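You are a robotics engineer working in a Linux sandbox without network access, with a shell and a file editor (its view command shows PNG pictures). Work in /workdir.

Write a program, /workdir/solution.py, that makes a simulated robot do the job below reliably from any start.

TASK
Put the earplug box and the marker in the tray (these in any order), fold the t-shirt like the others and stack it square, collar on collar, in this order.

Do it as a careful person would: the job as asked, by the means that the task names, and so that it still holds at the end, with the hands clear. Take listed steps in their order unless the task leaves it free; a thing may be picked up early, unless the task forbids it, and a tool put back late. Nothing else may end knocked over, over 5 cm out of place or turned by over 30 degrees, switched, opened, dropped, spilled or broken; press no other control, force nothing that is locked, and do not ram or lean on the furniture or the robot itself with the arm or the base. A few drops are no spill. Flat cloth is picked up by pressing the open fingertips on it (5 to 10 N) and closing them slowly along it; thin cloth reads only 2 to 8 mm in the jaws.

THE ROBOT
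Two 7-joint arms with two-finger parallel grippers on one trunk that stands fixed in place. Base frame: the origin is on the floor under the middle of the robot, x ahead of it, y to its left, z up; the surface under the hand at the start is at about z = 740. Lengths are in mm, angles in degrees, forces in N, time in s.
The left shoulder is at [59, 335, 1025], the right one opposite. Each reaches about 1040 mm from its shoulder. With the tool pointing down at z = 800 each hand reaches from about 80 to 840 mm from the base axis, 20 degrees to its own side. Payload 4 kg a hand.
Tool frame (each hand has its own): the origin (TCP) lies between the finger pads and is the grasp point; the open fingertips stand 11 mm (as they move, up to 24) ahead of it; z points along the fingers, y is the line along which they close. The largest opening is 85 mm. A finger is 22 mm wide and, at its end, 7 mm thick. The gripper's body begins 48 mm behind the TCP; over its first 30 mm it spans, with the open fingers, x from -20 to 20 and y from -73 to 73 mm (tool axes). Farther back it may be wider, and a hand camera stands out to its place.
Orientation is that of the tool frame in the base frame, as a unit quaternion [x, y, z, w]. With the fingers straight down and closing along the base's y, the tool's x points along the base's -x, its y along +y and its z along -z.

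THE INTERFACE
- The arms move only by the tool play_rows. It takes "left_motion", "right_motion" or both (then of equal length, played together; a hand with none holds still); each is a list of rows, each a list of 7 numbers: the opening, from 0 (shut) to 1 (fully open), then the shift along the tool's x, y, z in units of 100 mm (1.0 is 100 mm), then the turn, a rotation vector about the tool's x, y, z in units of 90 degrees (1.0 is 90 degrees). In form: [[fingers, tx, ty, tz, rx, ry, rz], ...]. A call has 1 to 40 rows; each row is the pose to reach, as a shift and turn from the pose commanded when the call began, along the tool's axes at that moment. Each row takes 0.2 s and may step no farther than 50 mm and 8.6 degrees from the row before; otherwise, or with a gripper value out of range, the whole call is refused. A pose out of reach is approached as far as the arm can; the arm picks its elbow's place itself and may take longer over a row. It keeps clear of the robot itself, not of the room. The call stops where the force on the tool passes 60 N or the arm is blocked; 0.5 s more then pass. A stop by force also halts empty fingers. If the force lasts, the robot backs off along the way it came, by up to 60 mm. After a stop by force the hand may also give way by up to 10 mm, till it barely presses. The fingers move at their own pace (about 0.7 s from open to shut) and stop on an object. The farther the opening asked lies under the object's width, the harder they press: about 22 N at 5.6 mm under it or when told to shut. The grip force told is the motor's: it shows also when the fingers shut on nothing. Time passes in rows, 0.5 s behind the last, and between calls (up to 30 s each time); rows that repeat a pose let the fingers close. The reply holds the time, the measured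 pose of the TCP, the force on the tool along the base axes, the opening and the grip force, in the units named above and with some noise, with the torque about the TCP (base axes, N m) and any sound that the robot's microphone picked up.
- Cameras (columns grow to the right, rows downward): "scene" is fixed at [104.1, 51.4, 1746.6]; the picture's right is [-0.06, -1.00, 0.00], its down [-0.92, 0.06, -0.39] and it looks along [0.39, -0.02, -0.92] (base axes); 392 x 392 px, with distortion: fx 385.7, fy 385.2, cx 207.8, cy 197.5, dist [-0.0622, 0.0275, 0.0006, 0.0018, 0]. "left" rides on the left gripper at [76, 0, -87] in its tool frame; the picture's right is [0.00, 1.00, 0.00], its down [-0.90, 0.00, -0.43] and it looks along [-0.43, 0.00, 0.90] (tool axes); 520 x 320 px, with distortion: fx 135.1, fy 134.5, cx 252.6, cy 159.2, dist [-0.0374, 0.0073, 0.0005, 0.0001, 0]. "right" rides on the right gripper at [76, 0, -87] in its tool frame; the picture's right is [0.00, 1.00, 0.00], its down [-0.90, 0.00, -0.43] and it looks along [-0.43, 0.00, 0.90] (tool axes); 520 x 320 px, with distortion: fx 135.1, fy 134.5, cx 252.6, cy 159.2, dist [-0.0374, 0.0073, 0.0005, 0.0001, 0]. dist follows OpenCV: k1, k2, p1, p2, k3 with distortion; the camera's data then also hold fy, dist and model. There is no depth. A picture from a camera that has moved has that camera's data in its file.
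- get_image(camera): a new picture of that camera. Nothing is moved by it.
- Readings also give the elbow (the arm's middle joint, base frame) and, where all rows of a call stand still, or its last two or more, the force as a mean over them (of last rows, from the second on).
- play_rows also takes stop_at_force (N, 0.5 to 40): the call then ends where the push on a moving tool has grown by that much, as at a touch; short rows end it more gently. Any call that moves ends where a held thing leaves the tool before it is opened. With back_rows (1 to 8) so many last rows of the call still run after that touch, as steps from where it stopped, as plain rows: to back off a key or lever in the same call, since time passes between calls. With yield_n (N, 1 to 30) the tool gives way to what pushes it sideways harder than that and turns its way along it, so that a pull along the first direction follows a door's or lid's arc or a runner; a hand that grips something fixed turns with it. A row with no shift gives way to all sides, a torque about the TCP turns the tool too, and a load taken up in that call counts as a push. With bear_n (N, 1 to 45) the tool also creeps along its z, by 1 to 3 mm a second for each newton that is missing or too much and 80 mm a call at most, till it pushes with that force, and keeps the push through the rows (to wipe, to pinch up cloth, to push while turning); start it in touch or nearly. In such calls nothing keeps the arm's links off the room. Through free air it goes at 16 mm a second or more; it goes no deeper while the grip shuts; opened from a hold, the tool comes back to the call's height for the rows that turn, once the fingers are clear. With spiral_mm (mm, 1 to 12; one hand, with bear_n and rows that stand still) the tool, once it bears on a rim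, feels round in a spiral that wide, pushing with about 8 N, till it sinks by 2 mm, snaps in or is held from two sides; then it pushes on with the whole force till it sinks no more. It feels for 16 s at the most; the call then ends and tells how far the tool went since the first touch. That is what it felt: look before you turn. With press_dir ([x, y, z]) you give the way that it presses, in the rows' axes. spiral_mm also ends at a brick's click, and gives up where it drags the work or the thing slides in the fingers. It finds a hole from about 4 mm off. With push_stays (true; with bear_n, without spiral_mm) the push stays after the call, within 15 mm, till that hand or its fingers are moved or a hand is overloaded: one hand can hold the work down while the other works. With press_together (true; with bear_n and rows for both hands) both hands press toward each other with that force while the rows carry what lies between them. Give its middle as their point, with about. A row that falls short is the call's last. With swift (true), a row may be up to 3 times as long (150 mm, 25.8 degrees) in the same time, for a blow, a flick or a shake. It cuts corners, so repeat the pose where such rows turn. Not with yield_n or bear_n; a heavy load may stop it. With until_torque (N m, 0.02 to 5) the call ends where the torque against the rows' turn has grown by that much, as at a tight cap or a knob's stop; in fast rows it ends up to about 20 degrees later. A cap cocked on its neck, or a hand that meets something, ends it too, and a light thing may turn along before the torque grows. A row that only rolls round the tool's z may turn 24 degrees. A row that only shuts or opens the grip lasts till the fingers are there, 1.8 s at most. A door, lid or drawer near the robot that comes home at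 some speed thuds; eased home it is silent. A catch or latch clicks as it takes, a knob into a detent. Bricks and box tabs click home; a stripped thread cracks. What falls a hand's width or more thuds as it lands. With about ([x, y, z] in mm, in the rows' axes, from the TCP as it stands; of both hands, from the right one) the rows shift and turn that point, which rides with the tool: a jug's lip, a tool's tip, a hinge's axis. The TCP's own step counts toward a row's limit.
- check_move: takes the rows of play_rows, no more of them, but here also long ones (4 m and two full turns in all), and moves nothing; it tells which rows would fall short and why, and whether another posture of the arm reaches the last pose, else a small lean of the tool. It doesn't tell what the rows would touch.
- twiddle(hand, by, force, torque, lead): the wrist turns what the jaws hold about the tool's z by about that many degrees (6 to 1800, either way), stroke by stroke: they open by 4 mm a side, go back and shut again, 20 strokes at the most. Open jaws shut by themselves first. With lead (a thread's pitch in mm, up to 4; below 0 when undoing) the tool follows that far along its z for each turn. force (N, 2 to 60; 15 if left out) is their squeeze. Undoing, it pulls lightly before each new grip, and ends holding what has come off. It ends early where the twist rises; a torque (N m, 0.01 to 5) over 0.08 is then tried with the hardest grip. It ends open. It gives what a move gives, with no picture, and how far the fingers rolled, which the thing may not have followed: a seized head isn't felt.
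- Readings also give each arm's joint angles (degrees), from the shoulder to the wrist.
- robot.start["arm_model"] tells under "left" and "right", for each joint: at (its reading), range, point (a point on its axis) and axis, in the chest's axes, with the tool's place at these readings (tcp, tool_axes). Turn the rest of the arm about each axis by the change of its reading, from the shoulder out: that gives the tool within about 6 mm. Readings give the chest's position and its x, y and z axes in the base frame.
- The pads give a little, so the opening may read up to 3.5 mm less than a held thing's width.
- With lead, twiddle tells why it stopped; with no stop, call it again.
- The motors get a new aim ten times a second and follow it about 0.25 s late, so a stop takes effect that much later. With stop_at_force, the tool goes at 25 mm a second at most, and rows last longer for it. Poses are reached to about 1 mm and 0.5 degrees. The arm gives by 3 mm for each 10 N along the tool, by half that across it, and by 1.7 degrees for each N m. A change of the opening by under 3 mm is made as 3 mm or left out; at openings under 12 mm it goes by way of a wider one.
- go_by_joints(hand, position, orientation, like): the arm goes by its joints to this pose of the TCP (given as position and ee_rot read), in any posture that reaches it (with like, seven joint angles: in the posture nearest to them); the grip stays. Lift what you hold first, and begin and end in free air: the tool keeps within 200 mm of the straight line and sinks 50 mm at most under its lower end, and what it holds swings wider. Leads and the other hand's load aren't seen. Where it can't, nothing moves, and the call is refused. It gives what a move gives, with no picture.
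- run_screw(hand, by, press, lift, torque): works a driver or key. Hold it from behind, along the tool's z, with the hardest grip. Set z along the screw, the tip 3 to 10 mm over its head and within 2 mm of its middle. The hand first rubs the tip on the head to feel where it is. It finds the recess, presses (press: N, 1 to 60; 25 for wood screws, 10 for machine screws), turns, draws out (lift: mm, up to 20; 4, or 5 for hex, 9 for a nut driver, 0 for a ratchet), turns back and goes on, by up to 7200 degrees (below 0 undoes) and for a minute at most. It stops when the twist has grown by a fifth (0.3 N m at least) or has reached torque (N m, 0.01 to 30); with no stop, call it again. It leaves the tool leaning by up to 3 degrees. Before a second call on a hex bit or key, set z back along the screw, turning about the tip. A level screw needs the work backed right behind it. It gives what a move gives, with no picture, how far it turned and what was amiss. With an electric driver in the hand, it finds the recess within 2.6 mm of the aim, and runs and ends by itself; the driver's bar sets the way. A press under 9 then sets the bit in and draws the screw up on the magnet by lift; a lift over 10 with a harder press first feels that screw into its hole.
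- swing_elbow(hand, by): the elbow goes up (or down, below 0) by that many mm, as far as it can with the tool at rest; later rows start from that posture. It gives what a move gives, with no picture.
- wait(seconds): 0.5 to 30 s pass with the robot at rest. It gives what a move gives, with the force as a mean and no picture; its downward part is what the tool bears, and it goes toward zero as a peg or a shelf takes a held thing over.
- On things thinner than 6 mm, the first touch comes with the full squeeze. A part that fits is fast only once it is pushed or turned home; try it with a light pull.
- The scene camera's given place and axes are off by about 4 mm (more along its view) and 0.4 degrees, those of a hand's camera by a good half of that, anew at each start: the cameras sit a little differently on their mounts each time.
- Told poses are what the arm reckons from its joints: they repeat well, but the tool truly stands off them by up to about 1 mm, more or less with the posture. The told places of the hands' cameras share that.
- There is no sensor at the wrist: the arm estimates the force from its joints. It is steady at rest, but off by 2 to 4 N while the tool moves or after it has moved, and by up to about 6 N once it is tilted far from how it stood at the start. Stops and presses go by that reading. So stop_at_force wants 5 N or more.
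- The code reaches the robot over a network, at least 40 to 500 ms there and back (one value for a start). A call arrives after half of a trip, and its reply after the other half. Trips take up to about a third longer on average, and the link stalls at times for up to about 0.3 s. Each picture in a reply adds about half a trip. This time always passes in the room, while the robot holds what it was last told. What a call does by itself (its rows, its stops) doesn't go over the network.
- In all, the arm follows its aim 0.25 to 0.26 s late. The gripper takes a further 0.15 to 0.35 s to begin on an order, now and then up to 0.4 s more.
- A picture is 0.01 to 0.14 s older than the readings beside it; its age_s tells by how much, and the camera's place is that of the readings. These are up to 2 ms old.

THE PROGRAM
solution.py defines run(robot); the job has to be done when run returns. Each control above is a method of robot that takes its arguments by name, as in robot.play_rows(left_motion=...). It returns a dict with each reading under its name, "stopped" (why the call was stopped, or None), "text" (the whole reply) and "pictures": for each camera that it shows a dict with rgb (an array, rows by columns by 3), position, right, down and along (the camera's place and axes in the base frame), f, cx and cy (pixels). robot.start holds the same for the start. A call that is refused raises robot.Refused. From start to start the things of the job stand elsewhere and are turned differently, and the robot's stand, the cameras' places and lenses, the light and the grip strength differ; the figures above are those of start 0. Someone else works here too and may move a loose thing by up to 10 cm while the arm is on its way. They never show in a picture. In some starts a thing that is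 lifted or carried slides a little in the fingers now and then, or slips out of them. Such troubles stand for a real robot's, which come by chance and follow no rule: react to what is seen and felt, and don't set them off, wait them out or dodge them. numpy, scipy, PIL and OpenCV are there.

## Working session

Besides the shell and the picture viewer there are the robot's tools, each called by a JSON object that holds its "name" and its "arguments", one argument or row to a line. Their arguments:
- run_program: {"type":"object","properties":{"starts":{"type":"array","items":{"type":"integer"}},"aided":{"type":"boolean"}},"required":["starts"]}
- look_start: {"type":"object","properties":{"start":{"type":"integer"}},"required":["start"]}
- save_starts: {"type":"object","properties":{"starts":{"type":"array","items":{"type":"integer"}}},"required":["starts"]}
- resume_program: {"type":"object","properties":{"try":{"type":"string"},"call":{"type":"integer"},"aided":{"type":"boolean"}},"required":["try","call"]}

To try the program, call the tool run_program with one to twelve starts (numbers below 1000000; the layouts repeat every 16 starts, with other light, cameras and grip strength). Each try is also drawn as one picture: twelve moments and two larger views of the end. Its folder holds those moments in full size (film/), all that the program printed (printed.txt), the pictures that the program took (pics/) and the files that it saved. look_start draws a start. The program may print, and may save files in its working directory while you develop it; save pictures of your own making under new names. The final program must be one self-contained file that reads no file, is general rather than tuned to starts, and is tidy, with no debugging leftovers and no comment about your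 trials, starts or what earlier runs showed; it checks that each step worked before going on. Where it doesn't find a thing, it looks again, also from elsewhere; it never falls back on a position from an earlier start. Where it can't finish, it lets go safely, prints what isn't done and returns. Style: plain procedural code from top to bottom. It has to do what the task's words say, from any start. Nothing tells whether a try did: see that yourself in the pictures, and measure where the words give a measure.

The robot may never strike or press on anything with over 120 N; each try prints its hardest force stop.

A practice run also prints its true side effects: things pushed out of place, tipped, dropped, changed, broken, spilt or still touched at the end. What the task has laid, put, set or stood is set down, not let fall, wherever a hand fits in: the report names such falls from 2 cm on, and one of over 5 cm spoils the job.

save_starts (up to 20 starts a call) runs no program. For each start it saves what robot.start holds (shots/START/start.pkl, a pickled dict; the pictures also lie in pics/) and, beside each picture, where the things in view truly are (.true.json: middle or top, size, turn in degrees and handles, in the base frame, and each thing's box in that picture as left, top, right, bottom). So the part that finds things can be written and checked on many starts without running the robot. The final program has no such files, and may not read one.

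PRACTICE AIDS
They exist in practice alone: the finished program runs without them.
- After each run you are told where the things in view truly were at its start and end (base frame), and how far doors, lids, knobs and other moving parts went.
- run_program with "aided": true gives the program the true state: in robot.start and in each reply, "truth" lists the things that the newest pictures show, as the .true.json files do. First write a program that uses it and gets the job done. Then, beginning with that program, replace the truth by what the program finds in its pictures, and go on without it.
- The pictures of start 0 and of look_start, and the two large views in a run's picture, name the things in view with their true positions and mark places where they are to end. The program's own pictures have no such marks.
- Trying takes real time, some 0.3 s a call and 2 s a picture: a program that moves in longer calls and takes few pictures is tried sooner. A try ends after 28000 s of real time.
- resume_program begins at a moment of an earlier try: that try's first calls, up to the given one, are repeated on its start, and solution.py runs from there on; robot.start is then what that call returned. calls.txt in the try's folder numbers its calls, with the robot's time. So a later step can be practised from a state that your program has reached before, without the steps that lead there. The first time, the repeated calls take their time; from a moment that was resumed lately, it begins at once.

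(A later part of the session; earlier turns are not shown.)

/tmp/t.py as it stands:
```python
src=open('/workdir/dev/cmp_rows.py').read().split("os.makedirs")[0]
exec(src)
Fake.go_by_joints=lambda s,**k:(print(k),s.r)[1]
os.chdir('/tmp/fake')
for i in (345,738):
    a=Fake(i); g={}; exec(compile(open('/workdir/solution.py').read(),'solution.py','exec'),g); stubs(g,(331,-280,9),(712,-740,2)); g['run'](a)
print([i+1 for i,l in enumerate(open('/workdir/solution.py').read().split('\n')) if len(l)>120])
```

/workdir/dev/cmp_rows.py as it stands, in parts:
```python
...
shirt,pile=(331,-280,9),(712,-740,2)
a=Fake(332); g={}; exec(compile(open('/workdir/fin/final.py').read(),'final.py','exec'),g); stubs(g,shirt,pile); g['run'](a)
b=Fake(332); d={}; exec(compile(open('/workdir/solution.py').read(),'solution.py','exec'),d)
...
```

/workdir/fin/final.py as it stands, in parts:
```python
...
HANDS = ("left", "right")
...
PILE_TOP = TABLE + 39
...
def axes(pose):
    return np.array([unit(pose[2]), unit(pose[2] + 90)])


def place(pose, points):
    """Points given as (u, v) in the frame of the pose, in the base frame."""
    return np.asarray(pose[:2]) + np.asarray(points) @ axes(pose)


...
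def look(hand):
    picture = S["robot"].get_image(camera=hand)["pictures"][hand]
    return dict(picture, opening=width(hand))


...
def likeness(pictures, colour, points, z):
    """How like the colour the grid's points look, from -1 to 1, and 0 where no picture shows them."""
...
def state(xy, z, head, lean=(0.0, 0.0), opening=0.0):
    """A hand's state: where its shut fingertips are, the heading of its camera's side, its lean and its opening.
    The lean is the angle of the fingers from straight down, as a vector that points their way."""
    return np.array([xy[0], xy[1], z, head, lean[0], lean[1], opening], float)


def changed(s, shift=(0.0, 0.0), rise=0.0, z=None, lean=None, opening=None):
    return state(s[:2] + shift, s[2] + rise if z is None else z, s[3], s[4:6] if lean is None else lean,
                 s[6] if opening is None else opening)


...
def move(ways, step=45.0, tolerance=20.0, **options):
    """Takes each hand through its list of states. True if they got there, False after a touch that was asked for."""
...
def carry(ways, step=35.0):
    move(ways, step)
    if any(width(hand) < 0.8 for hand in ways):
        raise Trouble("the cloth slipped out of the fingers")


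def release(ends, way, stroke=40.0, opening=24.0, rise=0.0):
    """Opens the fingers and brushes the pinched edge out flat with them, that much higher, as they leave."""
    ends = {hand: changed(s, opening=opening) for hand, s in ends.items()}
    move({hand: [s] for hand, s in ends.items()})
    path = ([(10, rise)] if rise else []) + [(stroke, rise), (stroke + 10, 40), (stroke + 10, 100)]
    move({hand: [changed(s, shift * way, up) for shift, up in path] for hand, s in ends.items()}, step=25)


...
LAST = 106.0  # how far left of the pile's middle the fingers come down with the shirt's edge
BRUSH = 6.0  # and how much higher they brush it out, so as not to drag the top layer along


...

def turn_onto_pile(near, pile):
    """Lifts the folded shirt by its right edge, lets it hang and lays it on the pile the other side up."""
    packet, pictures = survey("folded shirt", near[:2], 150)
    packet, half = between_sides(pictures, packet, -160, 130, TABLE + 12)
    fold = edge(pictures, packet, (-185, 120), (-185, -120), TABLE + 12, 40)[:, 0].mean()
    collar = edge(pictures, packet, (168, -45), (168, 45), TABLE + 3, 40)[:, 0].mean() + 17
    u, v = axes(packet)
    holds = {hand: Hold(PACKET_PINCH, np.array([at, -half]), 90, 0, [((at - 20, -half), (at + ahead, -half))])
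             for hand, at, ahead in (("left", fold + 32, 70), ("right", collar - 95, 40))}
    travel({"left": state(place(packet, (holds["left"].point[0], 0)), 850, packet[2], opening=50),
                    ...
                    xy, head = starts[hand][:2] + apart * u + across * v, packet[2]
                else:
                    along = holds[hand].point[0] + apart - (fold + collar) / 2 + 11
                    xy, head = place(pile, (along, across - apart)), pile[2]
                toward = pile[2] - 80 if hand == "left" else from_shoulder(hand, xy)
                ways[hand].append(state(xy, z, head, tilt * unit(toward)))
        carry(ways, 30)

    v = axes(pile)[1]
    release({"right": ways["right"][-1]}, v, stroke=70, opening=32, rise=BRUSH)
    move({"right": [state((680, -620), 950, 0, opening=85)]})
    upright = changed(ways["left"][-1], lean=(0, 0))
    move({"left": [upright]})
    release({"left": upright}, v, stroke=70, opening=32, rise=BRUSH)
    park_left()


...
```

```bash
cd /workdir; cp fin/final.py fin/final_032.py; python3 - <<'E'
s=open('fin/final.py').read()
s=s.replace('''BRUSH = 6.0  # and how much higher they brush it out, so as not to drag the top layer along
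''','''COLLAR_TIP = 70.0  # how far left of the pile's middle the collar's left tip is to lie when the fingers open
BRUSH = 6.0  # how much higher they brush the edge out, so as not to drag the top layer along
''')
s=s.replace('''def turn_onto_pile(near, pile):
''','''def collar_lag(pile):
    """How far the collar of the shirt being laid still lies to the right of its place, as the right hand sees it."""
    grid = np.dstack(np.meshgrid(np.arange(140.0, 221), np.arange(10.0, 121)))
    cloth = grid[likeness([look("right")], "red", place(pile, grid), PILE_TOP + 8) > 0]
    if len(cloth) == 0:
        return 0.0
    ahead = cloth @ (1, -0.15)  # of two tips that are about level, the pile's own is the left one
    return COLLAR_TIP - cloth[ahead > ahead.max() - 3, 1].mean()


def turn_onto_pile(near, pile):
''')
s=s.replace('''    v = axes(pile)[1]
    release({"right": ways["right"][-1]}, v, stroke=70, opening=32, rise=BRUSH)
    move({"right": [state((680, -620), 950, 0, opening=85)]})
    upright = changed(ways["left"][-1], lean=(0, 0))
''','''    v, pull = axes(pile)[1], np.clip(collar_lag(pile), 0, 32)
    ends = {hand: changed(ways[hand][-1], share * pull * v) for hand, share in zip(HANDS, (0.5, 1.0))}
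    carry({hand: [changed(s, rise=4), s] for hand, s in ends.items()}, 12)
    release({"right": ends["right"]}, v, stroke=70, opening=32, rise=BRUSH)
    move({"right": [state((680, -620), 950, 0, opening=85)]})
    upright = changed(ends["left"], lean=(0, 0))
''')
open('fin/final.py','w').write(s)
E
diff fin/final_032.py fin/final.py; cp fin/final.py solution.py; python3 /tmp/t.py; cat dev/cmp_rows.py | head -50
```

```text
796c796,797
< BRUSH = 6.0  # and how much higher they brush it out, so as not to drag the top layer along
---
> COLLAR_TIP = 70.0  # how far left of the pile's middle the collar's left tip is to lie when the fingers open
> BRUSH = 6.0  # how much higher they brush the edge out, so as not to drag the top layer along
848a850,859
> def collar_lag(pile):
>     """How far the collar of the shirt being laid still lies to the right of its place, as the right hand sees it."""
>     grid = np.dstack(np.meshgrid(np.arange(140.0, 221), np.arange(10.0, 121)))
>     cloth = grid[likeness([look("right")], "red", place(pile, grid), PILE_TOP + 8) > 0]
>     if len(cloth) == 0:
>         return 0.0
>     ahead = cloth @ (1, -0.15)  # of two tips that are about level, the pile's own is the left one
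>     return COLLAR_TIP - cloth[ahead > ahead.max() - 3, 1].mean()
> 
> 
885,886c896,899
<     v = axes(pile)[1]
<     release({"right": ways["right"][-1]}, v, stroke=70, opening=32, rise=BRUSH)
---
>     v, pull = axes(pile)[1], np.clip(collar_lag(pile), 0, 32)
>     ends = {hand: changed(ways[hand][-1], share * pull * v) for hand, share in zip(HANDS, (0.5, 1.0))}
>     carry({hand: [changed(s, rise=4), s] for hand, s in ends.items()}, 12)
>     release({"right": ends["right"]}, v, stroke=70, opening=32, rise=BRUSH)
888c901
<     upright = changed(ways["left"][-1], lean=(0, 0))
---
>     upright = changed(ends["left"], lean=(0, 0))
Done.
{'hand': 'left', 'position': [480.0, 149.99999999999994, 1053.0], 'orientation': [-6.136584296267955e-17, 1.0, 0.0, -2.168404344971009e-19], 'like': [0, 25, -35, 80, 15, 80, 145]}
Done.
[]
"""runs final.py and the dev build through the stand-in and compares the poses after each call"""
import sys,pickle,numpy as np,os
from scipy.spatial.transform import Rotation as Rot
class Refused(Exception): pass
class Fake:
    Refused=Refused
    def __init__(s,i):
        s.start=pickle.load(open(f'/workdir/shots/{i}/start.pkl','rb')); s.r=dict(s.start); s.r['text']=''; s.r['stopped']=None; s.log=[]
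    def play_rows(s,**k):
        s.r=dict(s.r)
        for h in ('left','right'):
            if h+'_motion' not in k: continue
            m=np.array(k[h+'_motion']); assert len(m)<=40
            q=np.vstack([np.zeros(7),m]); R=Rot.from_rotvec(q[:,4:]*np.pi/2)
            assert np.linalg.norm(np.diff(q[:,1:4],axis=0),axis=1).max()<=.5,'step'
            assert np.degrees((R[:-1].inv()*R[1:]).magnitude()).max()<=8.6,'turn'
            R0=Rot.from_quat(s.r[h+'_ee_rot'])
            s.r[h+'_position']=(s.r[h+'_position']+R0.apply(m[-1,1:4]*100)).tolist(); s.r[h+'_ee_rot']=(R0*R[-1]).as_quat().tolist()
            s.r[h+'_gripper_width']=max(3,m[-1,0]*85)
            s.log.append((h,len(m),np.array(s.r[h+'_position']),R0*R[-1],m[-1,0]*85,sys._getframe(2).f_code.co_name+'/'+sys._getframe(3).f_code.co_name))
        s.r['time_s']+=.2*len(m)+.7
        return s.r
    def swing_elbow(s,**k): return s.r
    def get_image(s,camera): return s.r
def stubs(g,shirt,pile):
    g["fill_tray"] = lambda: (np.array([400.0, 260.0, 10.0]), [])
    g["look"] = lambda hand: None
    g["likeness"] = lambda pictures, colour, points, z: -np.ones(points.shape[:2])
    g["edge"] = lambda pictures, pose, a, b, z=0, reach=0: np.array([a, b], float)
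    g["width"] = lambda hand: 12.0
    fixed = {"flat shirt": shirt, "pile": pile}
    g["locate"]=lambda pictures,name,near,within: np.array(fixed.pop(name), float) if name in fixed else np.r_[near[:2], 8.0]
os.makedirs('/tmp/fake',exist_ok=True); os.chdir('/tmp/fake')
shirt,pile=(331,-280,9),(712,-740,2)
a=Fake(332); g={}; exec(compile(open('/workdir/fin/final.py').read(),'final.py','exec'),g); stubs(g,shirt,pile); g['run'](a)
b=Fake(332); d={}; exec(compile(open('/workdir/solution.py').read(),'solution.py','exec'),d)
d['P'].update(d['BASE']); d['P'].update(over=30,dip=0,dv=-10,du=11,rise3=6,dv2=8,skew=6); d['set_half'](158); d['WAIST']=140.0; d['note']=lambda *a:None
stubs(d,shirt,pile); d['real_run'](b)
print(len(a.log),len(b.log),a.r['time_s'],b.r['time_s'])
for i,(x,y) in enumerate(zip(a.log,b.log)):
    dp=np.linalg.norm(x[2]-y[2]); dr=np.degrees((x[3].inv()*y[3]).magnitude())
    if x[0]!=y[0] or x[1]!=y[1] or dp>0.5 or dr>0.3 or abs(x[4]-y[4])>0.1: print(i,x[5],x[0],y[0],x[1],y[1],(x[2]-y[2]).round(1),round(dr,1),x[4]-y[4])
```

{"name": "run_program", "arguments": {
  "starts": [1112,1113,1114,1115,1116,1117,1118,1119,1120,1121,1122,1123],
  "aided": false
}}

```text
start 1112: the program ran to its end; ended at 146 s after 75 calls; force stops 0; side effects: none; picture: runs/034_start1112/film.png
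truly, at the start (base frame, mm): earplug box middle [340.0, 40.0, 751.0], turned -85.0 degrees; tray inside top [385.0, 252.0, 744.0], turned -96.0 degrees; marker middle [449.0, 105.0, 749.0], turned -28.0 degrees; red t-shirt middle [694.0, -223.0, 742.0], its own corners (two of the hem, then the upper outer ends) [[370.0, -526.0, 742.0], [292.0, -34.0, 742.0], [816.0, 163.0, 741.0], [931.0, -551.0, 741.0]], the middle of its top edge [1003.0, -173.0, 742.0], 100% lying open; tray middle [385.0, 252.0, 755.0], turned -96.0 degrees
truly, at the end (base frame, mm): earplug box middle [384.0, 229.0, 755.0], turned -6.0 degrees; tray inside top [385.0, 252.0, 744.0], turned -96.0 degrees; marker middle [388.0, 270.0, 753.0], turned 173.0 degrees; red t-shirt middle [673.0, -58.0, 744.0], its own corners (two of the hem, then the upper outer ends) [[340.0, -321.0, 742.0], [301.0, -7.0, 759.0], [851.0, -28.0, 753.0], [901.0, -352.0, 741.0]], the middle of its top edge [974.0, 25.0, 742.0], 83% lying open; tray middle [385.0, 252.0, 755.0], turned -96.0 degrees
Trying again: a move was refused (the controller broke the call off; the robot may have moved).
Trying again: an edge of the cloth is not where it should be.
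Stopped: an edge of the cloth is not where it should be.
Not done: the t-shirt is not folded; the t-shirt is not square on the pile.

start 1113: the program ran to its end; ended at 326 s after 152 calls; force stops 0; side effects: none; picture: runs/034_start1113/film.png
truly, at the start (base frame, mm): earplug box middle [378.0, 101.0, 751.0], turned -36.0 degrees; tray inside top [383.0, 252.0, 744.0], turned -61.0 degrees; marker middle [540.0, 83.0, 749.0], turned 28.0 degrees; red t-shirt middle [694.0, -223.0, 742.0], its own corners (two of the hem, then the upper outer ends) [[370.0, -526.0, 742.0], [292.0, -34.0, 742.0], [816.0, 163.0, 741.0], [931.0, -551.0, 741.0]], the middle of its top edge [1003.0, -173.0, 742.0], 100% lying open; tray middle [383.0, 252.0, 755.0], turned -61.0 degrees
truly, at the end (base frame, mm): earplug box middle [392.0, 237.0, 755.0], turned 29.0 degrees; tray inside top [383.0, 252.0, 744.0], turned -61.0 degrees; marker middle [376.0, 268.0, 753.0], turned 29.0 degrees; red t-shirt middle [590.0, -716.0, 791.0], its own corners (two of the hem, then the upper outer ends) [[716.0, -650.0, 795.0], [707.0, -721.0, 782.0], [649.0, -816.0, 794.0], [664.0, -755.0, 803.0]], the middle of its top edge [779.0, -679.0, 781.0], 30% lying open; tray middle [383.0, 252.0, 755.0], turned -61.0 degrees; folded red t-shirt middle [610.0, -706.0, 769.0], turned -82.0 degrees; folded red t-shirt middle [616.0, -707.0, 750.0], turned -84.0 degrees
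Done.

start 1114: the program ran to its end; ended at 332 s after 157 calls; force stops 0; side effects: none; picture: runs/034_start1114/film.png
truly, at the start (base frame, mm): earplug box middle [388.0, 90.0, 751.0], turned -55.0 degrees; tray inside top [401.0, 279.0, 744.0], turned -112.0 degrees; marker middle [602.0, 123.0, 749.0], turned -6.0 degrees; red t-shirt middle [694.0, -223.0, 742.0], its own corners (two of the hem, then the upper outer ends) [[370.0, -526.0, 742.0], [292.0, -34.0, 742.0], [816.0, 163.0, 741.0], [931.0, -551.0, 741.0]], the middle of its top edge [1003.0, -173.0, 742.0], 100% lying open; tray middle [401.0, 279.0, 755.0], turned -112.0 degrees
truly, at the end (base frame, mm): earplug box middle [409.0, 297.0, 755.0], turned -22.0 degrees; tray inside top [401.0, 279.0, 744.0], turned -112.0 degrees; marker middle [393.0, 264.0, 753.0], turned 158.0 degrees; red t-shirt middle [593.0, -721.0, 791.0], its own corners (two of the hem, then the upper outer ends) [[734.0, -653.0, 791.0], [698.0, -734.0, 781.0], [620.0, -775.0, 790.0], [669.0, -759.0, 802.0]], the middle of its top edge [784.0, -717.0, 781.0], 30% lying open; tray middle [401.0, 279.0, 755.0], turned -112.0 degrees; folded red t-shirt middle [623.0, -704.0, 769.0], turned -88.0 degrees; folded red t-shirt middle [628.0, -707.0, 750.0], turned -89.0 degrees
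Done.

start 1115: the program ran to its end; ended at 338 s after 154 calls; force stops 0; side effects: none; picture: runs/034_start1115/film.png
truly, at the start (base frame, mm): earplug box middle [385.0, 140.0, 751.0], turned -76.0 degrees; tray inside top [433.0, 269.0, 744.0], turned -68.0 degrees; marker middle [485.0, 65.0, 749.0], turned -8.0 degrees; red t-shirt middle [694.0, -223.0, 742.0], its own corners (two of the hem, then the upper outer ends) [[370.0, -526.0, 742.0], [292.0, -34.0, 742.0], [816.0, 163.0, 741.0], [931.0, -551.0, 741.0]], the middle of its top edge [1003.0, -173.0, 742.0], 100% lying open; tray middle [433.0, 269.0, 755.0], turned -68.0 degrees
truly, at the end (base frame, mm): earplug box middle [442.0, 245.0, 755.0], turned -158.0 degrees; tray inside top [435.0, 262.0, 744.0], turned -68.0 degrees; marker middle [416.0, 301.0, 753.0], turned 22.0 degrees; red t-shirt middle [678.0, -761.0, 790.0], its own corners (two of the hem, then the upper outer ends) [[826.0, -690.0, 783.0], [825.0, -793.0, 781.0], [698.0, -858.0, 798.0], [752.0, -807.0, 798.0]], the middle of its top edge [854.0, -721.0, 781.0], 30% lying open; tray middle [435.0, 262.0, 755.0], turned -68.0 degrees; folded red t-shirt middle [692.0, -745.0, 769.0], turned -82.0 degrees; folded red t-shirt middle [698.0, -746.0, 750.0], turned -83.0 degrees
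Done.

start 1116: the program ran to its end; ended at 128 s after 71 calls; force stops 0; side effects: none; picture: runs/034_start1116/film.png
truly, at the start (base frame, mm): earplug box middle [346.0, 16.0, 751.0], turned -36.0 degrees; tray inside top [421.0, 264.0, 744.0], turned -73.0 degrees; marker middle [546.0, 116.0, 749.0], turned 9.0 degrees; red t-shirt middle [694.0, -223.0, 742.0], its own corners (two of the hem, then the upper outer ends) [[370.0, -526.0, 742.0], [292.0, -34.0, 742.0], [816.0, 163.0, 741.0], [931.0, -551.0, 741.0]], the middle of its top edge [1003.0, -173.0, 742.0], 100% lying open; tray middle [421.0, 264.0, 755.0], turned -73.0 degrees
truly, at the end (base frame, mm): earplug box middle [427.0, 249.0, 755.0], turned 18.0 degrees; tray inside top [421.0, 265.0, 744.0], turned -73.0 degrees; marker middle [418.0, 283.0, 753.0], turned 18.0 degrees; red t-shirt middle [672.0, -49.0, 744.0], its own corners (two of the hem, then the upper outer ends) [[343.0, -319.0, 742.0], [300.0, 12.0, 759.0], [849.0, -3.0, 755.0], [902.0, -346.0, 741.0]], the middle of its top edge [974.0, 32.0, 742.0], 85% lying open; tray middle [421.0, 265.0, 755.0], turned -73.0 degrees
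Trying again: a move was refused (the controller broke the call off; the robot may have moved).
Trying again: an edge of the cloth is not where it should be.
Stopped: an edge of the cloth is not where it should be.
Not done: the t-shirt is not folded; the t-shirt is not square on the pile.

start 1117: the program ran to its end; ended at 363 s after 152 calls; force stops 0; side effects: none; picture: runs/034_start1117/film.png
truly, at the start (base frame, mm): earplug box middle [373.0, 141.0, 751.0], turned -89.0 degrees; tray inside top [438.0, 282.0, 744.0], turned -61.0 degrees; marker middle [540.0, 49.0, 749.0], turned 16.0 degrees; red t-shirt middle [694.0, -223.0, 742.0], its own corners (two of the hem, then the upper outer ends) [[370.0, -526.0, 742.0], [292.0, -35.0, 742.0], [817.0, 163.0, 741.0], [930.0, -552.0, 741.0]], the middle of its top edge [1003.0, -174.0, 742.0], 100% lying open; tray middle [438.0, 282.0, 755.0], turned -61.0 degrees
truly, at the end (base frame, mm): earplug box middle [446.0, 267.0, 755.0], turned 30.0 degrees; tray inside top [438.0, 282.0, 744.0], turned -61.0 degrees; marker middle [429.0, 298.0, 753.0], turned 29.0 degrees; red t-shirt middle [629.0, -737.0, 791.0], its own corners (two of the hem, then the upper outer ends) [[772.0, -673.0, 788.0], [760.0, -768.0, 781.0], [710.0, -782.0, 788.0], [701.0, -792.0, 802.0]], the middle of its top edge [812.0, -731.0, 781.0], 29% lying open; tray middle [438.0, 282.0, 755.0], turned -61.0 degrees; folded red t-shirt middle [655.0, -723.0, 769.0], turned -87.0 degrees; folded red t-shirt middle [660.0, -727.0, 750.0], turned -87.0 degrees
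Done.

start 1118: the program ran to its end; ended at 133 s after 75 calls; force stops 0; side effects: none; picture: runs/034_start1118/film.png
truly, at the start (base frame, mm): earplug box middle [389.0, 124.0, 751.0], turned -33.0 degrees; tray inside top [451.0, 271.0, 744.0], turned -92.0 degrees; marker middle [528.0, 104.0, 749.0], turned 11.0 degrees; red t-shirt middle [694.0, -223.0, 742.0], its own corners (two of the hem, then the upper outer ends) [[370.0, -526.0, 742.0], [292.0, -34.0, 742.0], [816.0, 163.0, 741.0], [931.0, -551.0, 741.0]], the middle of its top edge [1003.0, -173.0, 742.0], 100% lying open; tray middle [451.0, 271.0, 755.0], turned -92.0 degrees
truly, at the end (base frame, mm): earplug box middle [450.0, 253.0, 755.0], turned -3.0 degrees; tray inside top [451.0, 271.0, 744.0], turned -92.0 degrees; marker middle [450.0, 292.0, 753.0], turned -3.0 degrees; red t-shirt middle [672.0, -52.0, 744.0], its own corners (two of the hem, then the upper outer ends) [[342.0, -321.0, 742.0], [298.0, 13.0, 759.0], [846.0, -6.0, 754.0], [902.0, -350.0, 741.0]], the middle of its top edge [973.0, 28.0, 742.0], 85% lying open; tray middle [451.0, 271.0, 755.0], turned -92.0 degrees
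Trying again: a move was refused (the controller broke the call off; the robot may have moved).
Trying again: an edge of the cloth is not where it should be.
Stopped: an edge of the cloth is not where it should be.
Not done: the t-shirt is not folded; the t-shirt is not square on the pile.

start 1119: the program ran to its end; ended at 335 s after 152 calls; force stops 0; side effects: none; picture: runs/034_start1119/film.png
truly, at the start (base frame, mm): earplug box middle [362.0, 144.0, 751.0], turned -46.0 degrees; tray inside top [405.0, 270.0, 744.0], turned -106.0 degrees; marker middle [475.0, 45.0, 749.0], turned -6.0 degrees; red t-shirt middle [694.0, -223.0, 742.0], its own corners (two of the hem, then the upper outer ends) [[370.0, -526.0, 742.0], [292.0, -35.0, 742.0], [817.0, 163.0, 741.0], [930.0, -552.0, 741.0]], the middle of its top edge [1003.0, -174.0, 742.0], 100% lying open; tray middle [405.0, 270.0, 755.0], turned -106.0 degrees
truly, at the end (base frame, mm): earplug box middle [401.0, 253.0, 755.0], turned -16.0 degrees; tray inside top [405.0, 270.0, 744.0], turned -106.0 degrees; marker middle [410.0, 287.0, 753.0], turned -16.0 degrees; red t-shirt middle [613.0, -759.0, 791.0], its own corners (two of the hem, then the upper outer ends) [[752.0, -684.0, 790.0], [732.0, -772.0, 781.0], [668.0, -848.0, 795.0], [685.0, -803.0, 805.0]], the middle of its top edge [796.0, -722.0, 781.0], 30% lying open; tray middle [405.0, 270.0, 755.0], turned -106.0 degrees; folded red t-shirt middle [639.0, -742.0, 769.0], turned -82.0 degrees
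Done.

start 1120: the program ran to its end; ended at 336 s after 152 calls; force stops 0; side effects: none; picture: runs/034_start1120/film.png
truly, at the start (base frame, mm): earplug box middle [374.0, 43.0, 751.0], turned -43.0 degrees; tray inside top [455.0, 257.0, 744.0], turned -96.0 degrees; marker middle [580.0, 36.0, 749.0], turned 4.0 degrees; red t-shirt middle [744.0, -223.0, 742.0], its own corners (two of the hem, then the upper outer ends) [[420.0, -526.0, 742.0], [342.0, -34.0, 742.0], [866.0, 163.0, 741.0], [981.0, -551.0, 741.0]], the middle of its top edge [1053.0, -173.0, 742.0], 100% lying open; tray middle [455.0, 257.0, 755.0], turned -96.0 degrees
truly, at the end (base frame, mm): earplug box middle [450.0, 244.0, 755.0], turned -6.0 degrees; tray inside top [455.0, 257.0, 744.0], turned -96.0 degrees; marker middle [457.0, 281.0, 753.0], turned -6.0 degrees; red t-shirt middle [659.0, -737.0, 791.0], its own corners (two of the hem, then the upper outer ends) [[794.0, -668.0, 795.0], [784.0, -760.0, 781.0], [714.0, -800.0, 799.0], [739.0, -768.0, 807.0]], the middle of its top edge [847.0, -725.0, 781.0], 30% lying open; tray middle [455.0, 257.0, 755.0], turned -96.0 degrees; folded red t-shirt middle [671.0, -728.0, 769.0], turned -88.0 degrees; folded red t-shirt middle [676.0, -729.0, 750.0], turned -88.0 degrees
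Done.

start 1121: the program ran to its end; ended at 342 s after 153 calls; force stops 0; side effects: none; picture: runs/034_start1121/film.png
truly, at the start (base frame, mm): earplug box middle [321.0, 70.0, 751.0], turned -39.0 degrees; tray inside top [381.0, 246.0, 744.0], turned -95.0 degrees; marker middle [447.0, 80.0, 749.0], turned 16.0 degrees; red t-shirt middle [694.0, -223.0, 742.0], its own corners (two of the hem, then the upper outer ends) [[370.0, -526.0, 742.0], [292.0, -34.0, 742.0], [816.0, 163.0, 741.0], [931.0, -551.0, 741.0]], the middle of its top edge [1003.0, -173.0, 742.0], 100% lying open; tray middle [381.0, 246.0, 755.0], turned -95.0 degrees
truly, at the end (base frame, mm): earplug box middle [381.0, 229.0, 755.0], turned -5.0 degrees; tray inside top [381.0, 246.0, 744.0], turned -95.0 degrees; marker middle [383.0, 266.0, 753.0], turned -5.0 degrees; red t-shirt middle [682.0, -734.0, 790.0], its own corners (two of the hem, then the upper outer ends) [[827.0, -679.0, 783.0], [797.0, -761.0, 784.0], [755.0, -758.0, 791.0], [752.0, -785.0, 800.0]], the middle of its top edge [872.0, -739.0, 781.0], 30% lying open; tray middle [381.0, 246.0, 755.0], turned -95.0 degrees; folded red t-shirt middle [703.0, -733.0, 769.0], turned -91.0 degrees; folded red t-shirt middle [703.0, -736.0, 750.0], turned -91.0 degrees
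Done.

start 1122: the program ran to its end; ended at 312 s after 153 calls; force stops 0; side effects: none; picture: runs/034_start1122/film.png
truly, at the start (base frame, mm): earplug box middle [350.0, 156.0, 751.0], turned -76.0 degrees; tray inside top [486.0, 351.0, 744.0], turned -103.0 degrees; marker middle [520.0, 221.0, 749.0], turned 3.0 degrees; red t-shirt middle [694.0, -173.0, 742.0], its own corners (two of the hem, then the upper outer ends) [[370.0, -476.0, 742.0], [292.0, 15.0, 742.0], [817.0, 213.0, 741.0], [930.0, -502.0, 741.0]], the middle of its top edge [1003.0, -124.0, 742.0], 100% lying open; tray middle [486.0, 351.0, 755.0], turned -103.0 degrees
truly, at the end (base frame, mm): red t-shirt middle [614.0, -690.0, 790.0], its own corners (two of the hem, then the upper outer ends) [[744.0, -610.0, 795.0], [747.0, -709.0, 781.0], [696.0, -751.0, 789.0], [691.0, -727.0, 798.0]], the middle of its top edge [799.0, -650.0, 781.0], 30% lying open; tray middle [486.0, 351.0, 755.0], turned -103.0 degrees; folded red t-shirt middle [631.0, -681.0, 769.0], turned -79.0 degrees; folded red t-shirt middle [637.0, -681.0, 750.0], turned -80.0 degrees
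Done.

start 1123: the program ran to its end; ended at 339 s after 152 calls; force stops 0; side effects: none; picture: runs/034_start1123/film.png
truly, at the start (base frame, mm): earplug box middle [377.0, 119.0, 751.0], turned -53.0 degrees; tray inside top [415.0, 249.0, 744.0], turned -74.0 degrees; marker middle [510.0, 137.0, 749.0], turned -3.0 degrees; red t-shirt middle [694.0, -223.0, 742.0], its own corners (two of the hem, then the upper outer ends) [[370.0, -526.0, 742.0], [292.0, -34.0, 742.0], [816.0, 163.0, 741.0], [931.0, -551.0, 741.0]], the middle of its top edge [1003.0, -173.0, 742.0], 100% lying open; tray middle [415.0, 249.0, 755.0], turned -74.0 degrees
truly, at the end (base frame, mm): earplug box middle [424.0, 231.0, 755.0], turned 17.0 degrees; tray inside top [415.0, 249.0, 744.0], turned -74.0 degrees; marker middle [410.0, 267.0, 753.0], turned 16.0 degrees; red t-shirt middle [657.0, -743.0, 790.0], its own corners (two of the hem, then the upper outer ends) [[797.0, -665.0, 795.0], [791.0, -765.0, 781.0], [740.0, -827.0, 785.0], [726.0, -781.0, 799.0]], the middle of its top edge [839.0, -702.0, 781.0], 30% lying open; tray middle [415.0, 249.0, 755.0], turned -74.0 degrees; folded red t-shirt middle [674.0, -727.0, 769.0], turned -82.0 degrees; folded red t-shirt middle [679.0, -730.0, 750.0], turned -83.0 degrees
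Done.
```

```bash
cd /workdir; for i in 1112 1116 1118; do echo == $i; tail -22 runs/034_start$i/calls.txt | tr '\n' ';'; echo; cat runs/034_start$i/printed.txt; ls runs/034_start$i runs/034_start$i/pics | grep -v json | tr '\n' ' '; done; echo; sed -n 56,85p runs/034_start1113/calls.txt | tr '\n' ';'; ls -la --time-style=full-iso runs/034_start1112 runs/034_start1116 runs/034_start1118 runs/034_start1113; grep -l "broke" runs/*/printed.txt runs/*/log.txt
```

```text
== 1112
53 102.8 s play_rows;54 106.2 s play_rows;55 106.6 s get_image;56 109.1 s play_rows;57 109.3 s get_image;58 113.0 s play_rows;59 114.7 s play_rows;60 114.8 s get_image;61 115.7 s play_rows;62 119.8 s play_rows;63 121.2 s play_rows;64 123.2 s play_rows;65 128.1 s play_rows;66 131.2 s play_rows;67 134.6 s play_rows;68 134.8 s get_image;69 137.5 s play_rows;70 137.6 s get_image;71 141.5 s play_rows;72 143.7 s play_rows;73 143.8 s get_image;74 145.9 s play_rows;
Trying again: a move was refused (the controller broke the call off; the robot may have moved).
Trying again: an edge of the cloth is not where it should be.
Stopped: an edge of the cloth is not where it should be.
Not done: the t-shirt is not folded; the t-shirt is not square on the pile.
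runs/034_start1112: calls.txt film film.png pics printed.txt solution.py  runs/034_start1112/pics: 000_left.png 000_right.png 000_scene.png 003_left.png 007_left.png 015_left.png 024_left.png 027_left.png 035_left.png 043_left.png 047_right.png 050_right.png 054_left.png 055_right.png 073_right.png 075_right.png 079_left.png 089_right.png 092_right.png 095_left.png == 1116
49 83.1 s play_rows;50 85.2 s play_rows;51 89.4 s play_rows;52 93.0 s play_rows;53 96.4 s play_rows;54 96.5 s get_image;55 99.3 s play_rows;56 99.4 s get_image;57 103.1 s play_rows;58 105.2 s play_rows;59 105.4 s get_image;60 106.8 s play_rows;61 111.7 s play_rows;62 114.8 s play_rows;63 117.6 s play_rows;64 117.8 s get_image;65 121.1 s play_rows;66 121.2 s get_image;67 124.9 s play_rows;68 126.5 s play_rows;69 126.7 s get_image;70 128.1 s play_rows;
Trying again: a move was refused (the controller broke the call off; the robot may have moved).
Trying again: an edge of the cloth is not where it should be.
Stopped: an edge of the cloth is not where it should be.
Not done: the t-shirt is not folded; the t-shirt is not square on the pile.
runs/034_start1116: calls.txt film film.png pics printed.txt solution.py  runs/034_start1116/pics: 000_left.png 000_right.png 000_scene.png 003_left.png 007_left.png 014_left.png 021_left.png 025_left.png 032_left.png 040_left.png 044_right.png 047_right.png 051_left.png 052_right.png 070_right.png 072_right.png 076_left.png 083_right.png 085_right.png 089_left.png == 1118
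53 93.0 s play_rows;54 95.7 s play_rows;55 95.8 s get_image;56 98.4 s play_rows;57 98.5 s get_image;58 102.1 s play_rows;59 103.7 s play_rows;60 103.8 s get_image;61 104.7 s play_rows;62 108.7 s play_rows;63 109.9 s play_rows;64 111.9 s play_rows;65 116.7 s play_rows;66 119.8 s play_rows;67 123.2 s play_rows;68 123.3 s get_image;69 125.9 s play_rows;70 126.0 s get_image;71 129.7 s play_rows;72 131.3 s play_rows;73 131.4 s get_image;74 132.7 s play_rows;
Trying again: a move was refused (the controller broke the call off; the robot may have moved).
Trying again: an edge of the cloth is not where it should be.
Stopped: an edge of the cloth is not where it should be.
Not done: the t-shirt is not folded; the t-shirt is not square on the pile.
runs/034_start1118: calls.txt film film.png pics printed.txt solution.py  runs/034_start1118/pics: 000_left.png 000_right.png 000_scene.png 003_left.png 007_left.png 014_left.png 023_left.png 026_left.png 034_left.png 042_left.png 046_right.png 049_right.png 053_left.png 054_right.png 071_right.png 073_right.png 077_left.png 088_right.png 090_right.png 094_left.png 
56 100.6 s play_rows;57 103.8 s play_rows;58 105.9 s play_rows;59 109.2 s play_rows;60 111.4 s play_rows;61 111.5 s get_image;62 113.2 s play_rows;63 116.6 s play_rows;64 120.9 s play_rows;65 122.2 s play_rows;66 124.5 s play_rows;67 128.5 s play_rows;68 130.1 s play_rows;69 131.5 s play_rows;70 133.5 s play_rows;71 136.5 s play_rows;72 140.7 s play_rows;73 141.0 s get_image;74 147.0 s play_rows;75 148.1 s play_rows;76 148.2 s get_image;77 148.4 s get_image;78 149.9 s play_rows;79 154.6 s play_rows;80 157.5 s play_rows;81 157.7 s get_image;82 162.0 s play_rows;83 163.4 s play_rows;84 165.6 s play_rows;85 168.2 s play_rows;runs/034_start1112:
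total 1128
drwxr-xr-x   4 agent agent    4096 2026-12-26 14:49:10.016654769 +0000 .
drwxr-xr-x 179 agent agent    4096 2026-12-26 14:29:20.356708196 +0000 ..
-rw-r--r--   1 agent agent    1491 1970-01-01 00:00:00.000000000 +0000 calls.txt
drwxr-xr-x   2 agent agent    4096 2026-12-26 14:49:09.972654771 +0000 film
-rw-r--r--   1 agent agent 1079409 1970-01-01 00:00:00.000000000 +0000 film.png
drwxr-xr-x   2 agent agent    4096 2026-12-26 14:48:48.542665174 +0000 pics
-rw-r--r--   1 agent agent     291 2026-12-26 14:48:52.420655560 +0000 printed.txt
-rw-r--r--   1 agent agent   48717 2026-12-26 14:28:22.277855183 +0000 solution.py

runs/034_start1113:
total 1128
drwxr-xr-x   4 agent agent    4096 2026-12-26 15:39:18.732519651 +0000 .
drwxr-xr-x 179 agent agent    4096 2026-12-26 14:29:20.356708196 +0000 ..
-rw-r--r--   1 agent agent    3174 1970-01-01 00:00:00.000000000 +0000 calls.txt
drwxr-xr-x   2 agent agent    4096 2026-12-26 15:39:18.656519655 +0000 film
-rw-r--r--   1 agent agent 1080365 1970-01-01 00:00:00.000000000 +0000 film.png
drwxr-xr-x   2 agent agent    4096 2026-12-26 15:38:41.093319629 +0000 pics
-rw-r--r--   1 agent agent       6 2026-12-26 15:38:41.236521335 +0000 printed.txt
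-rw-r--r--   1 agent agent   48717 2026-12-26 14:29:20.363799560 +0000 solution.py

runs/034_start1116:
total 1172
drwxr-xr-x   4 agent agent    4096 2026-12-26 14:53:13.020643856 +0000 .
drwxr-xr-x 179 agent agent    4096 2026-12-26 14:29:20.356708196 +0000 ..
-rw-r--r--   1 agent agent    1398 1970-01-01 00:00:00.000000000 +0000 calls.txt
drwxr-xr-x   2 agent agent    4096 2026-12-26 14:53:13.004643857 +0000 film
-rw-r--r--   1 agent agent 1125455 1970-01-01 00:00:00.000000000 +0000 film.png
drwxr-xr-x   2 agent agent    4096 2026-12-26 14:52:55.013094297 +0000 pics
-rw-r--r--   1 agent agent     291 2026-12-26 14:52:57.020644575 +0000 printed.txt
-rw-r--r--   1 agent agent   48717 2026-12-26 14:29:16.608646632 +0000 solution.py

runs/034_start1118:
total 1088
drwxr-xr-x   4 agent agent    4096 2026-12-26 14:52:52.596644774 +0000 .
drwxr-xr-x 179 agent agent    4096 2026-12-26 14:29:20.356708196 +0000 ..
-rw-r--r--   1 agent agent    1483 1970-01-01 00:00:00.000000000 +0000 calls.txt
drwxr-xr-x   2 agent agent    4096 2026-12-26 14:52:52.584644774 +0000 film
-rw-r--r--   1 agent agent 1037066 1970-01-01 00:00:00.000000000 +0000 film.png
drwxr-xr-x   2 agent agent    4096 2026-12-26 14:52:37.646304853 +0000 pics
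-rw-r--r--   1 agent agent     291 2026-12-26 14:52:38.828645392 +0000 printed.txt
-rw-r--r--   1 agent agent   48717 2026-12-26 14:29:16.086888635 +0000 solution.py
runs/034_start1112/printed.txt
runs/034_start1116/printed.txt
runs/034_start1118/printed.txt
```

View /workdir/runs/034_start1116/film.png

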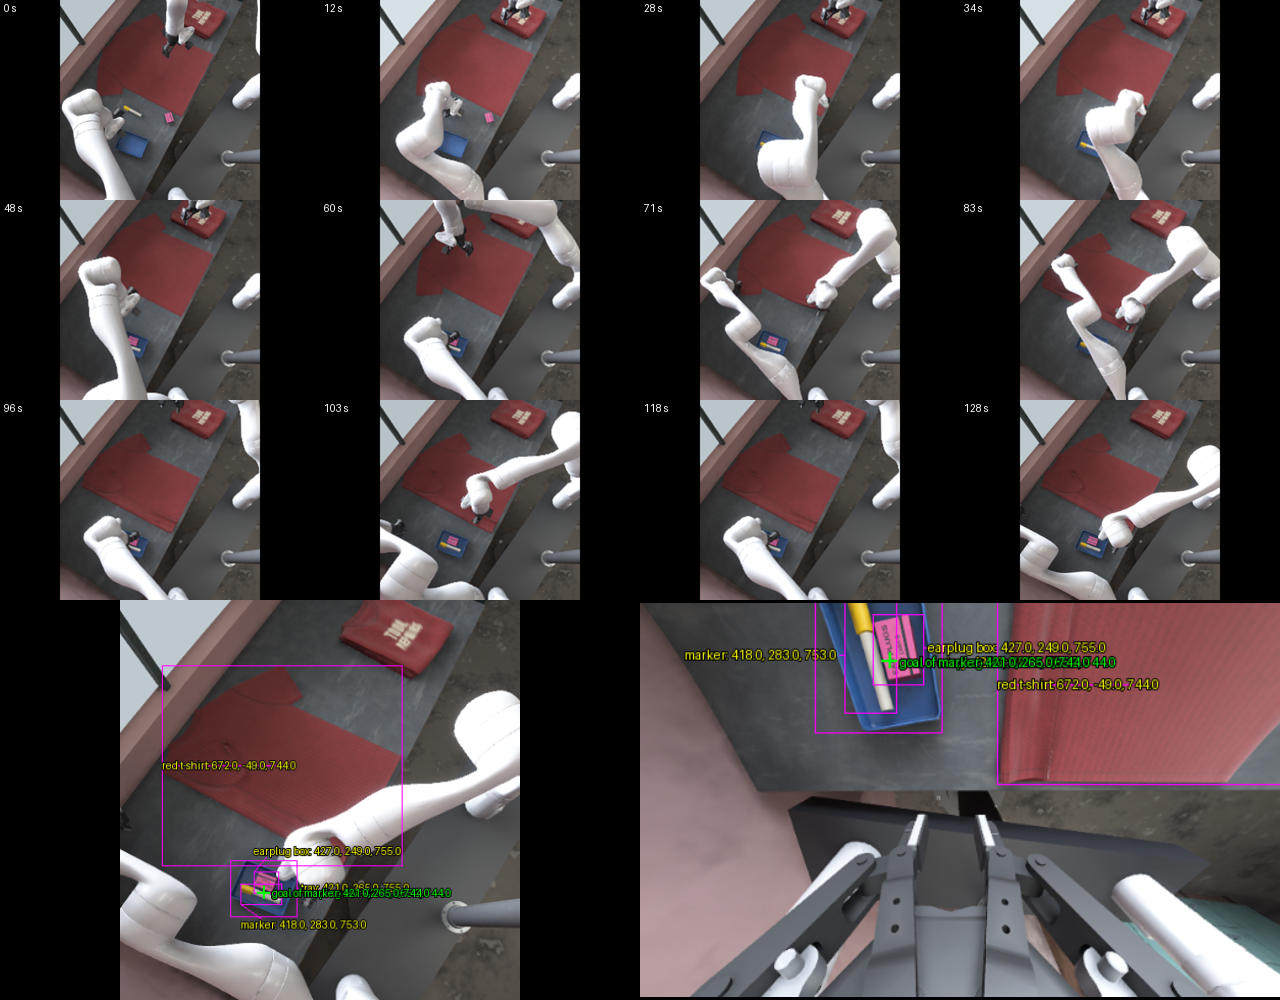

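```bash
cd /workdir; for i in 1112 1116 1118 1113 1117 1121; do echo == $i; ls -l --time-style=+%T runs/034_start$i/pics/*.png | awk '{print $6, $7}' | sed 's/runs.*\///' | sed -n 11,22p | tr '\n' ' '; echo; sed -n 38,56p runs/034_start$i/calls.txt | tr '\n' ';'; echo; done; echo; for r in 016 018 020 022 024; do grep -ho "real [0-9]* n=[0-9]*" runs/${r}_*/log.txt | sort -k2 -n | tail -3 | tr '\n' ';'; echo; done; sed -n '/shift_seen_right/,/survey_right/p' runs/024_start344/log.txt | head -14 | cut -c1-150; nproc; uptime
```

```text
== 1112
00:00:00 047_right.png 00:00:00 050_right.png 00:00:00 054_left.png 00:00:00 055_right.png 00:00:00 073_right.png 00:00:00 075_right.png 00:00:00 079_left.png 00:00:00 089_right.png 00:00:00 092_right.png 00:00:00 095_left.png 
38 68.8 s play_rows;39 69.0 s get_image;40 72.6 s play_rows;41 74.8 s play_rows;42 75.0 s get_image;43 75.2 s get_image;44 76.7 s play_rows;45 80.2 s play_rows;46 87.8 s play_rows;47 88.8 s play_rows;48 91.0 s play_rows;49 91.9 s play_rows;50 93.1 s play_rows;51 95.8 s play_rows;52 99.2 s play_rows;53 102.8 s play_rows;54 106.2 s play_rows;55 106.6 s get_image;56 109.1 s play_rows;
== 1116
00:00:00 044_right.png 00:00:00 047_right.png 00:00:00 051_left.png 00:00:00 052_right.png 00:00:00 070_right.png 00:00:00 072_right.png 00:00:00 076_left.png 00:00:00 083_right.png 00:00:00 085_right.png 00:00:00 089_left.png 
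38 59.8 s get_image;39 63.5 s play_rows;40 65.5 s play_rows;41 65.7 s get_image;42 65.9 s get_image;43 67.5 s play_rows;44 71.0 s play_rows;45 77.9 s play_rows;46 79.0 s play_rows;47 80.3 s play_rows;48 81.2 s play_rows;49 83.1 s play_rows;50 85.2 s play_rows;51 89.4 s play_rows;52 93.0 s play_rows;53 96.4 s play_rows;54 96.5 s get_image;55 99.3 s play_rows;56 99.4 s get_image;
== 1118
00:00:00 046_right.png 00:00:00 049_right.png 00:00:00 053_left.png 00:00:00 054_right.png 00:00:00 071_right.png 00:00:00 073_right.png 00:00:00 077_left.png 00:00:00 088_right.png 00:00:00 090_right.png 00:00:00 094_left.png 
38 60.6 s play_rows;39 60.7 s get_image;40 64.3 s play_rows;41 66.2 s play_rows;42 66.3 s get_image;43 66.5 s get_image;44 68.1 s play_rows;45 71.1 s play_rows;46 78.2 s play_rows;47 79.1 s play_rows;48 81.3 s play_rows;49 82.1 s play_rows;50 84.0 s play_rows;51 85.8 s play_rows;52 89.4 s play_rows;53 93.0 s play_rows;54 95.7 s play_rows;55 95.8 s get_image;56 98.4 s play_rows;
== 1113
00:00:00 044_right.png 00:00:00 047_right.png 00:00:00 051_left.png 00:00:00 052_right.png 00:00:00 063_right.png 00:00:00 066_right.png 00:00:00 070_left.png 00:00:00 078_right.png 00:00:00 093_right.png 00:00:00 097_left.png 00:00:00 098_right.png 00:00:00 103_right.png 
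38 60.0 s get_image;39 63.6 s play_rows;40 65.8 s play_rows;41 65.9 s get_image;42 66.1 s get_image;43 67.6 s play_rows;44 70.8 s play_rows;45 77.4 s play_rows;46 78.7 s play_rows;47 80.9 s play_rows;48 84.6 s play_rows;49 88.1 s play_rows;50 88.2 s get_image;51 90.3 s play_rows;52 90.4 s get_image;53 95.6 s play_rows;54 98.2 s play_rows;55 98.3 s get_image;56 100.6 s play_rows;
== 1117
00:00:00 046_right.png 00:00:00 049_right.png 00:00:00 053_left.png 00:00:00 054_right.png 00:00:00 065_right.png 00:00:00 068_right.png 00:00:00 072_left.png 00:00:00 079_right.png 00:00:00 095_right.png 00:00:00 099_left.png 00:00:00 100_right.png 00:00:00 105_right.png 
38 70.1 s get_image;39 74.1 s play_rows;40 76.3 s play_rows;41 76.7 s get_image;42 77.1 s get_image;43 79.0 s play_rows;44 82.4 s play_rows;45 88.7 s play_rows;46 90.2 s play_rows;47 92.7 s play_rows;48 96.6 s play_rows;49 100.3 s play_rows;50 100.6 s get_image;51 103.2 s play_rows;52 103.5 s get_image;53 108.5 s play_rows;54 111.3 s play_rows;55 111.7 s get_image;56 113.7 s play_rows;
== 1121
00:00:00 046_right.png 00:00:00 049_right.png 00:00:00 053_left.png 00:00:00 054_right.png 00:00:00 065_right.png 00:00:00 068_right.png 00:00:00 072_left.png 00:00:00 080_right.png 00:00:00 095_right.png 00:00:00 099_left.png 00:00:00 100_right.png 00:00:00 105_right.png 
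38 61.4 s play_rows;39 61.6 s get_image;40 65.3 s play_rows;41 67.3 s play_rows;42 67.4 s get_image;43 67.7 s get_image;44 69.3 s play_rows;45 72.8 s play_rows;46 78.7 s play_rows;47 80.0 s play_rows;48 82.1 s play_rows;49 85.9 s play_rows;50 89.4 s play_rows;51 89.5 s get_image;52 91.7 s play_rows;53 91.9 s get_image;54 97.1 s play_rows;55 99.2 s play_rows;56 99.3 s get_image;

real 196 n=11;real 197 n=23;real 201 n=26;
real 393 n=26;real 410 n=26;real 424 n=26;
real 253 n=26;real 275 n=26;real 312 n=26;
real 233 n=18;real 233 n=18;real 240 n=18;
real 169 n=18;real 193 n=26;real 197 n=26;
#43 p043_shift_seen_right top 746.0 neck [1003.0, -173.0]
#44 with_retries/fold_left_side/take t=92 real 8 n=4  | l [800, 170, 743, -2, 8, -4] F[2, 0, 2] w40.0 e[453, 242, 1145] | r [313, -45, 744, 8, 0, 0] F
#45 with_retries/fold_left_side/take t=95 real 73 n=11  | l [800, 151, 744, -3, 8, -9] F[0, 2, 6] w2.0 e[454, 249, 1148] | r [316, -61, 744, 8, 0, 0] 
   NOTE pinch l 34 2.0 
   NOTE pinch r 33 5.3 
#46 with_retries/fold_left_side t=102 real 140 n=26  | l [837, -25, 755, -11, 25, -11] F[-1, -1, 1] w2.0 e[422, 153, 1147] | r [318, 11, 750, 9, 0, 0]
#47 with_retries/fold_left_side/release t=103 real 22 n=1  | l [838, -23, 759, -11, 25, -11] F[1, 1, -2] w24.0 e[422, 155, 1150] | r [319, 13, 752, 8,
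#48 with_retries/fold_left_side/release t=106 real 25 n=7  | l [846, -72, 860, -12, 28, -14] F[0, 0, -1] w24.0 e[409, 141, 1165] | r [327, -37, 853, 9
#49 with_retries/fold_left_side/park_left/travel t=110 real 5 n=15  | l [400, 269, 929, -20, 0, 0] F[3, -3, 1] w84.8 e[139, 309, 1438]
#50 with_retries/fold_right_side/survey/travel t=114 real 6 n=15  | r [640, -72, 1041, 99, 3, 1] F[0, -2, -1] w85.2 e[383, -257, 1285]
#51 p051_survey_right top 760.0 neck [974.0, 10.0]
#62 p062_shift_seen_right top 764.0 neck [974.0, 10.0]
#63 with_retries/fold_right_side/take t=142 real 35 n=4  | r [883, -377, 748, 19, 22, 12] F[0, -1, -1] w36.7 e[452, -453, 1116]
#64 with_retries/fold_right_side/take t=146 real 43 n=11  | r [881, -361, 747, 19, 21, 15] F[0, -1, 7] w2.7 e[455, -452, 1105]
2
 15:41:48 up 13:52,  0 users,  load average: 0.18, 0.09, 0.07
```

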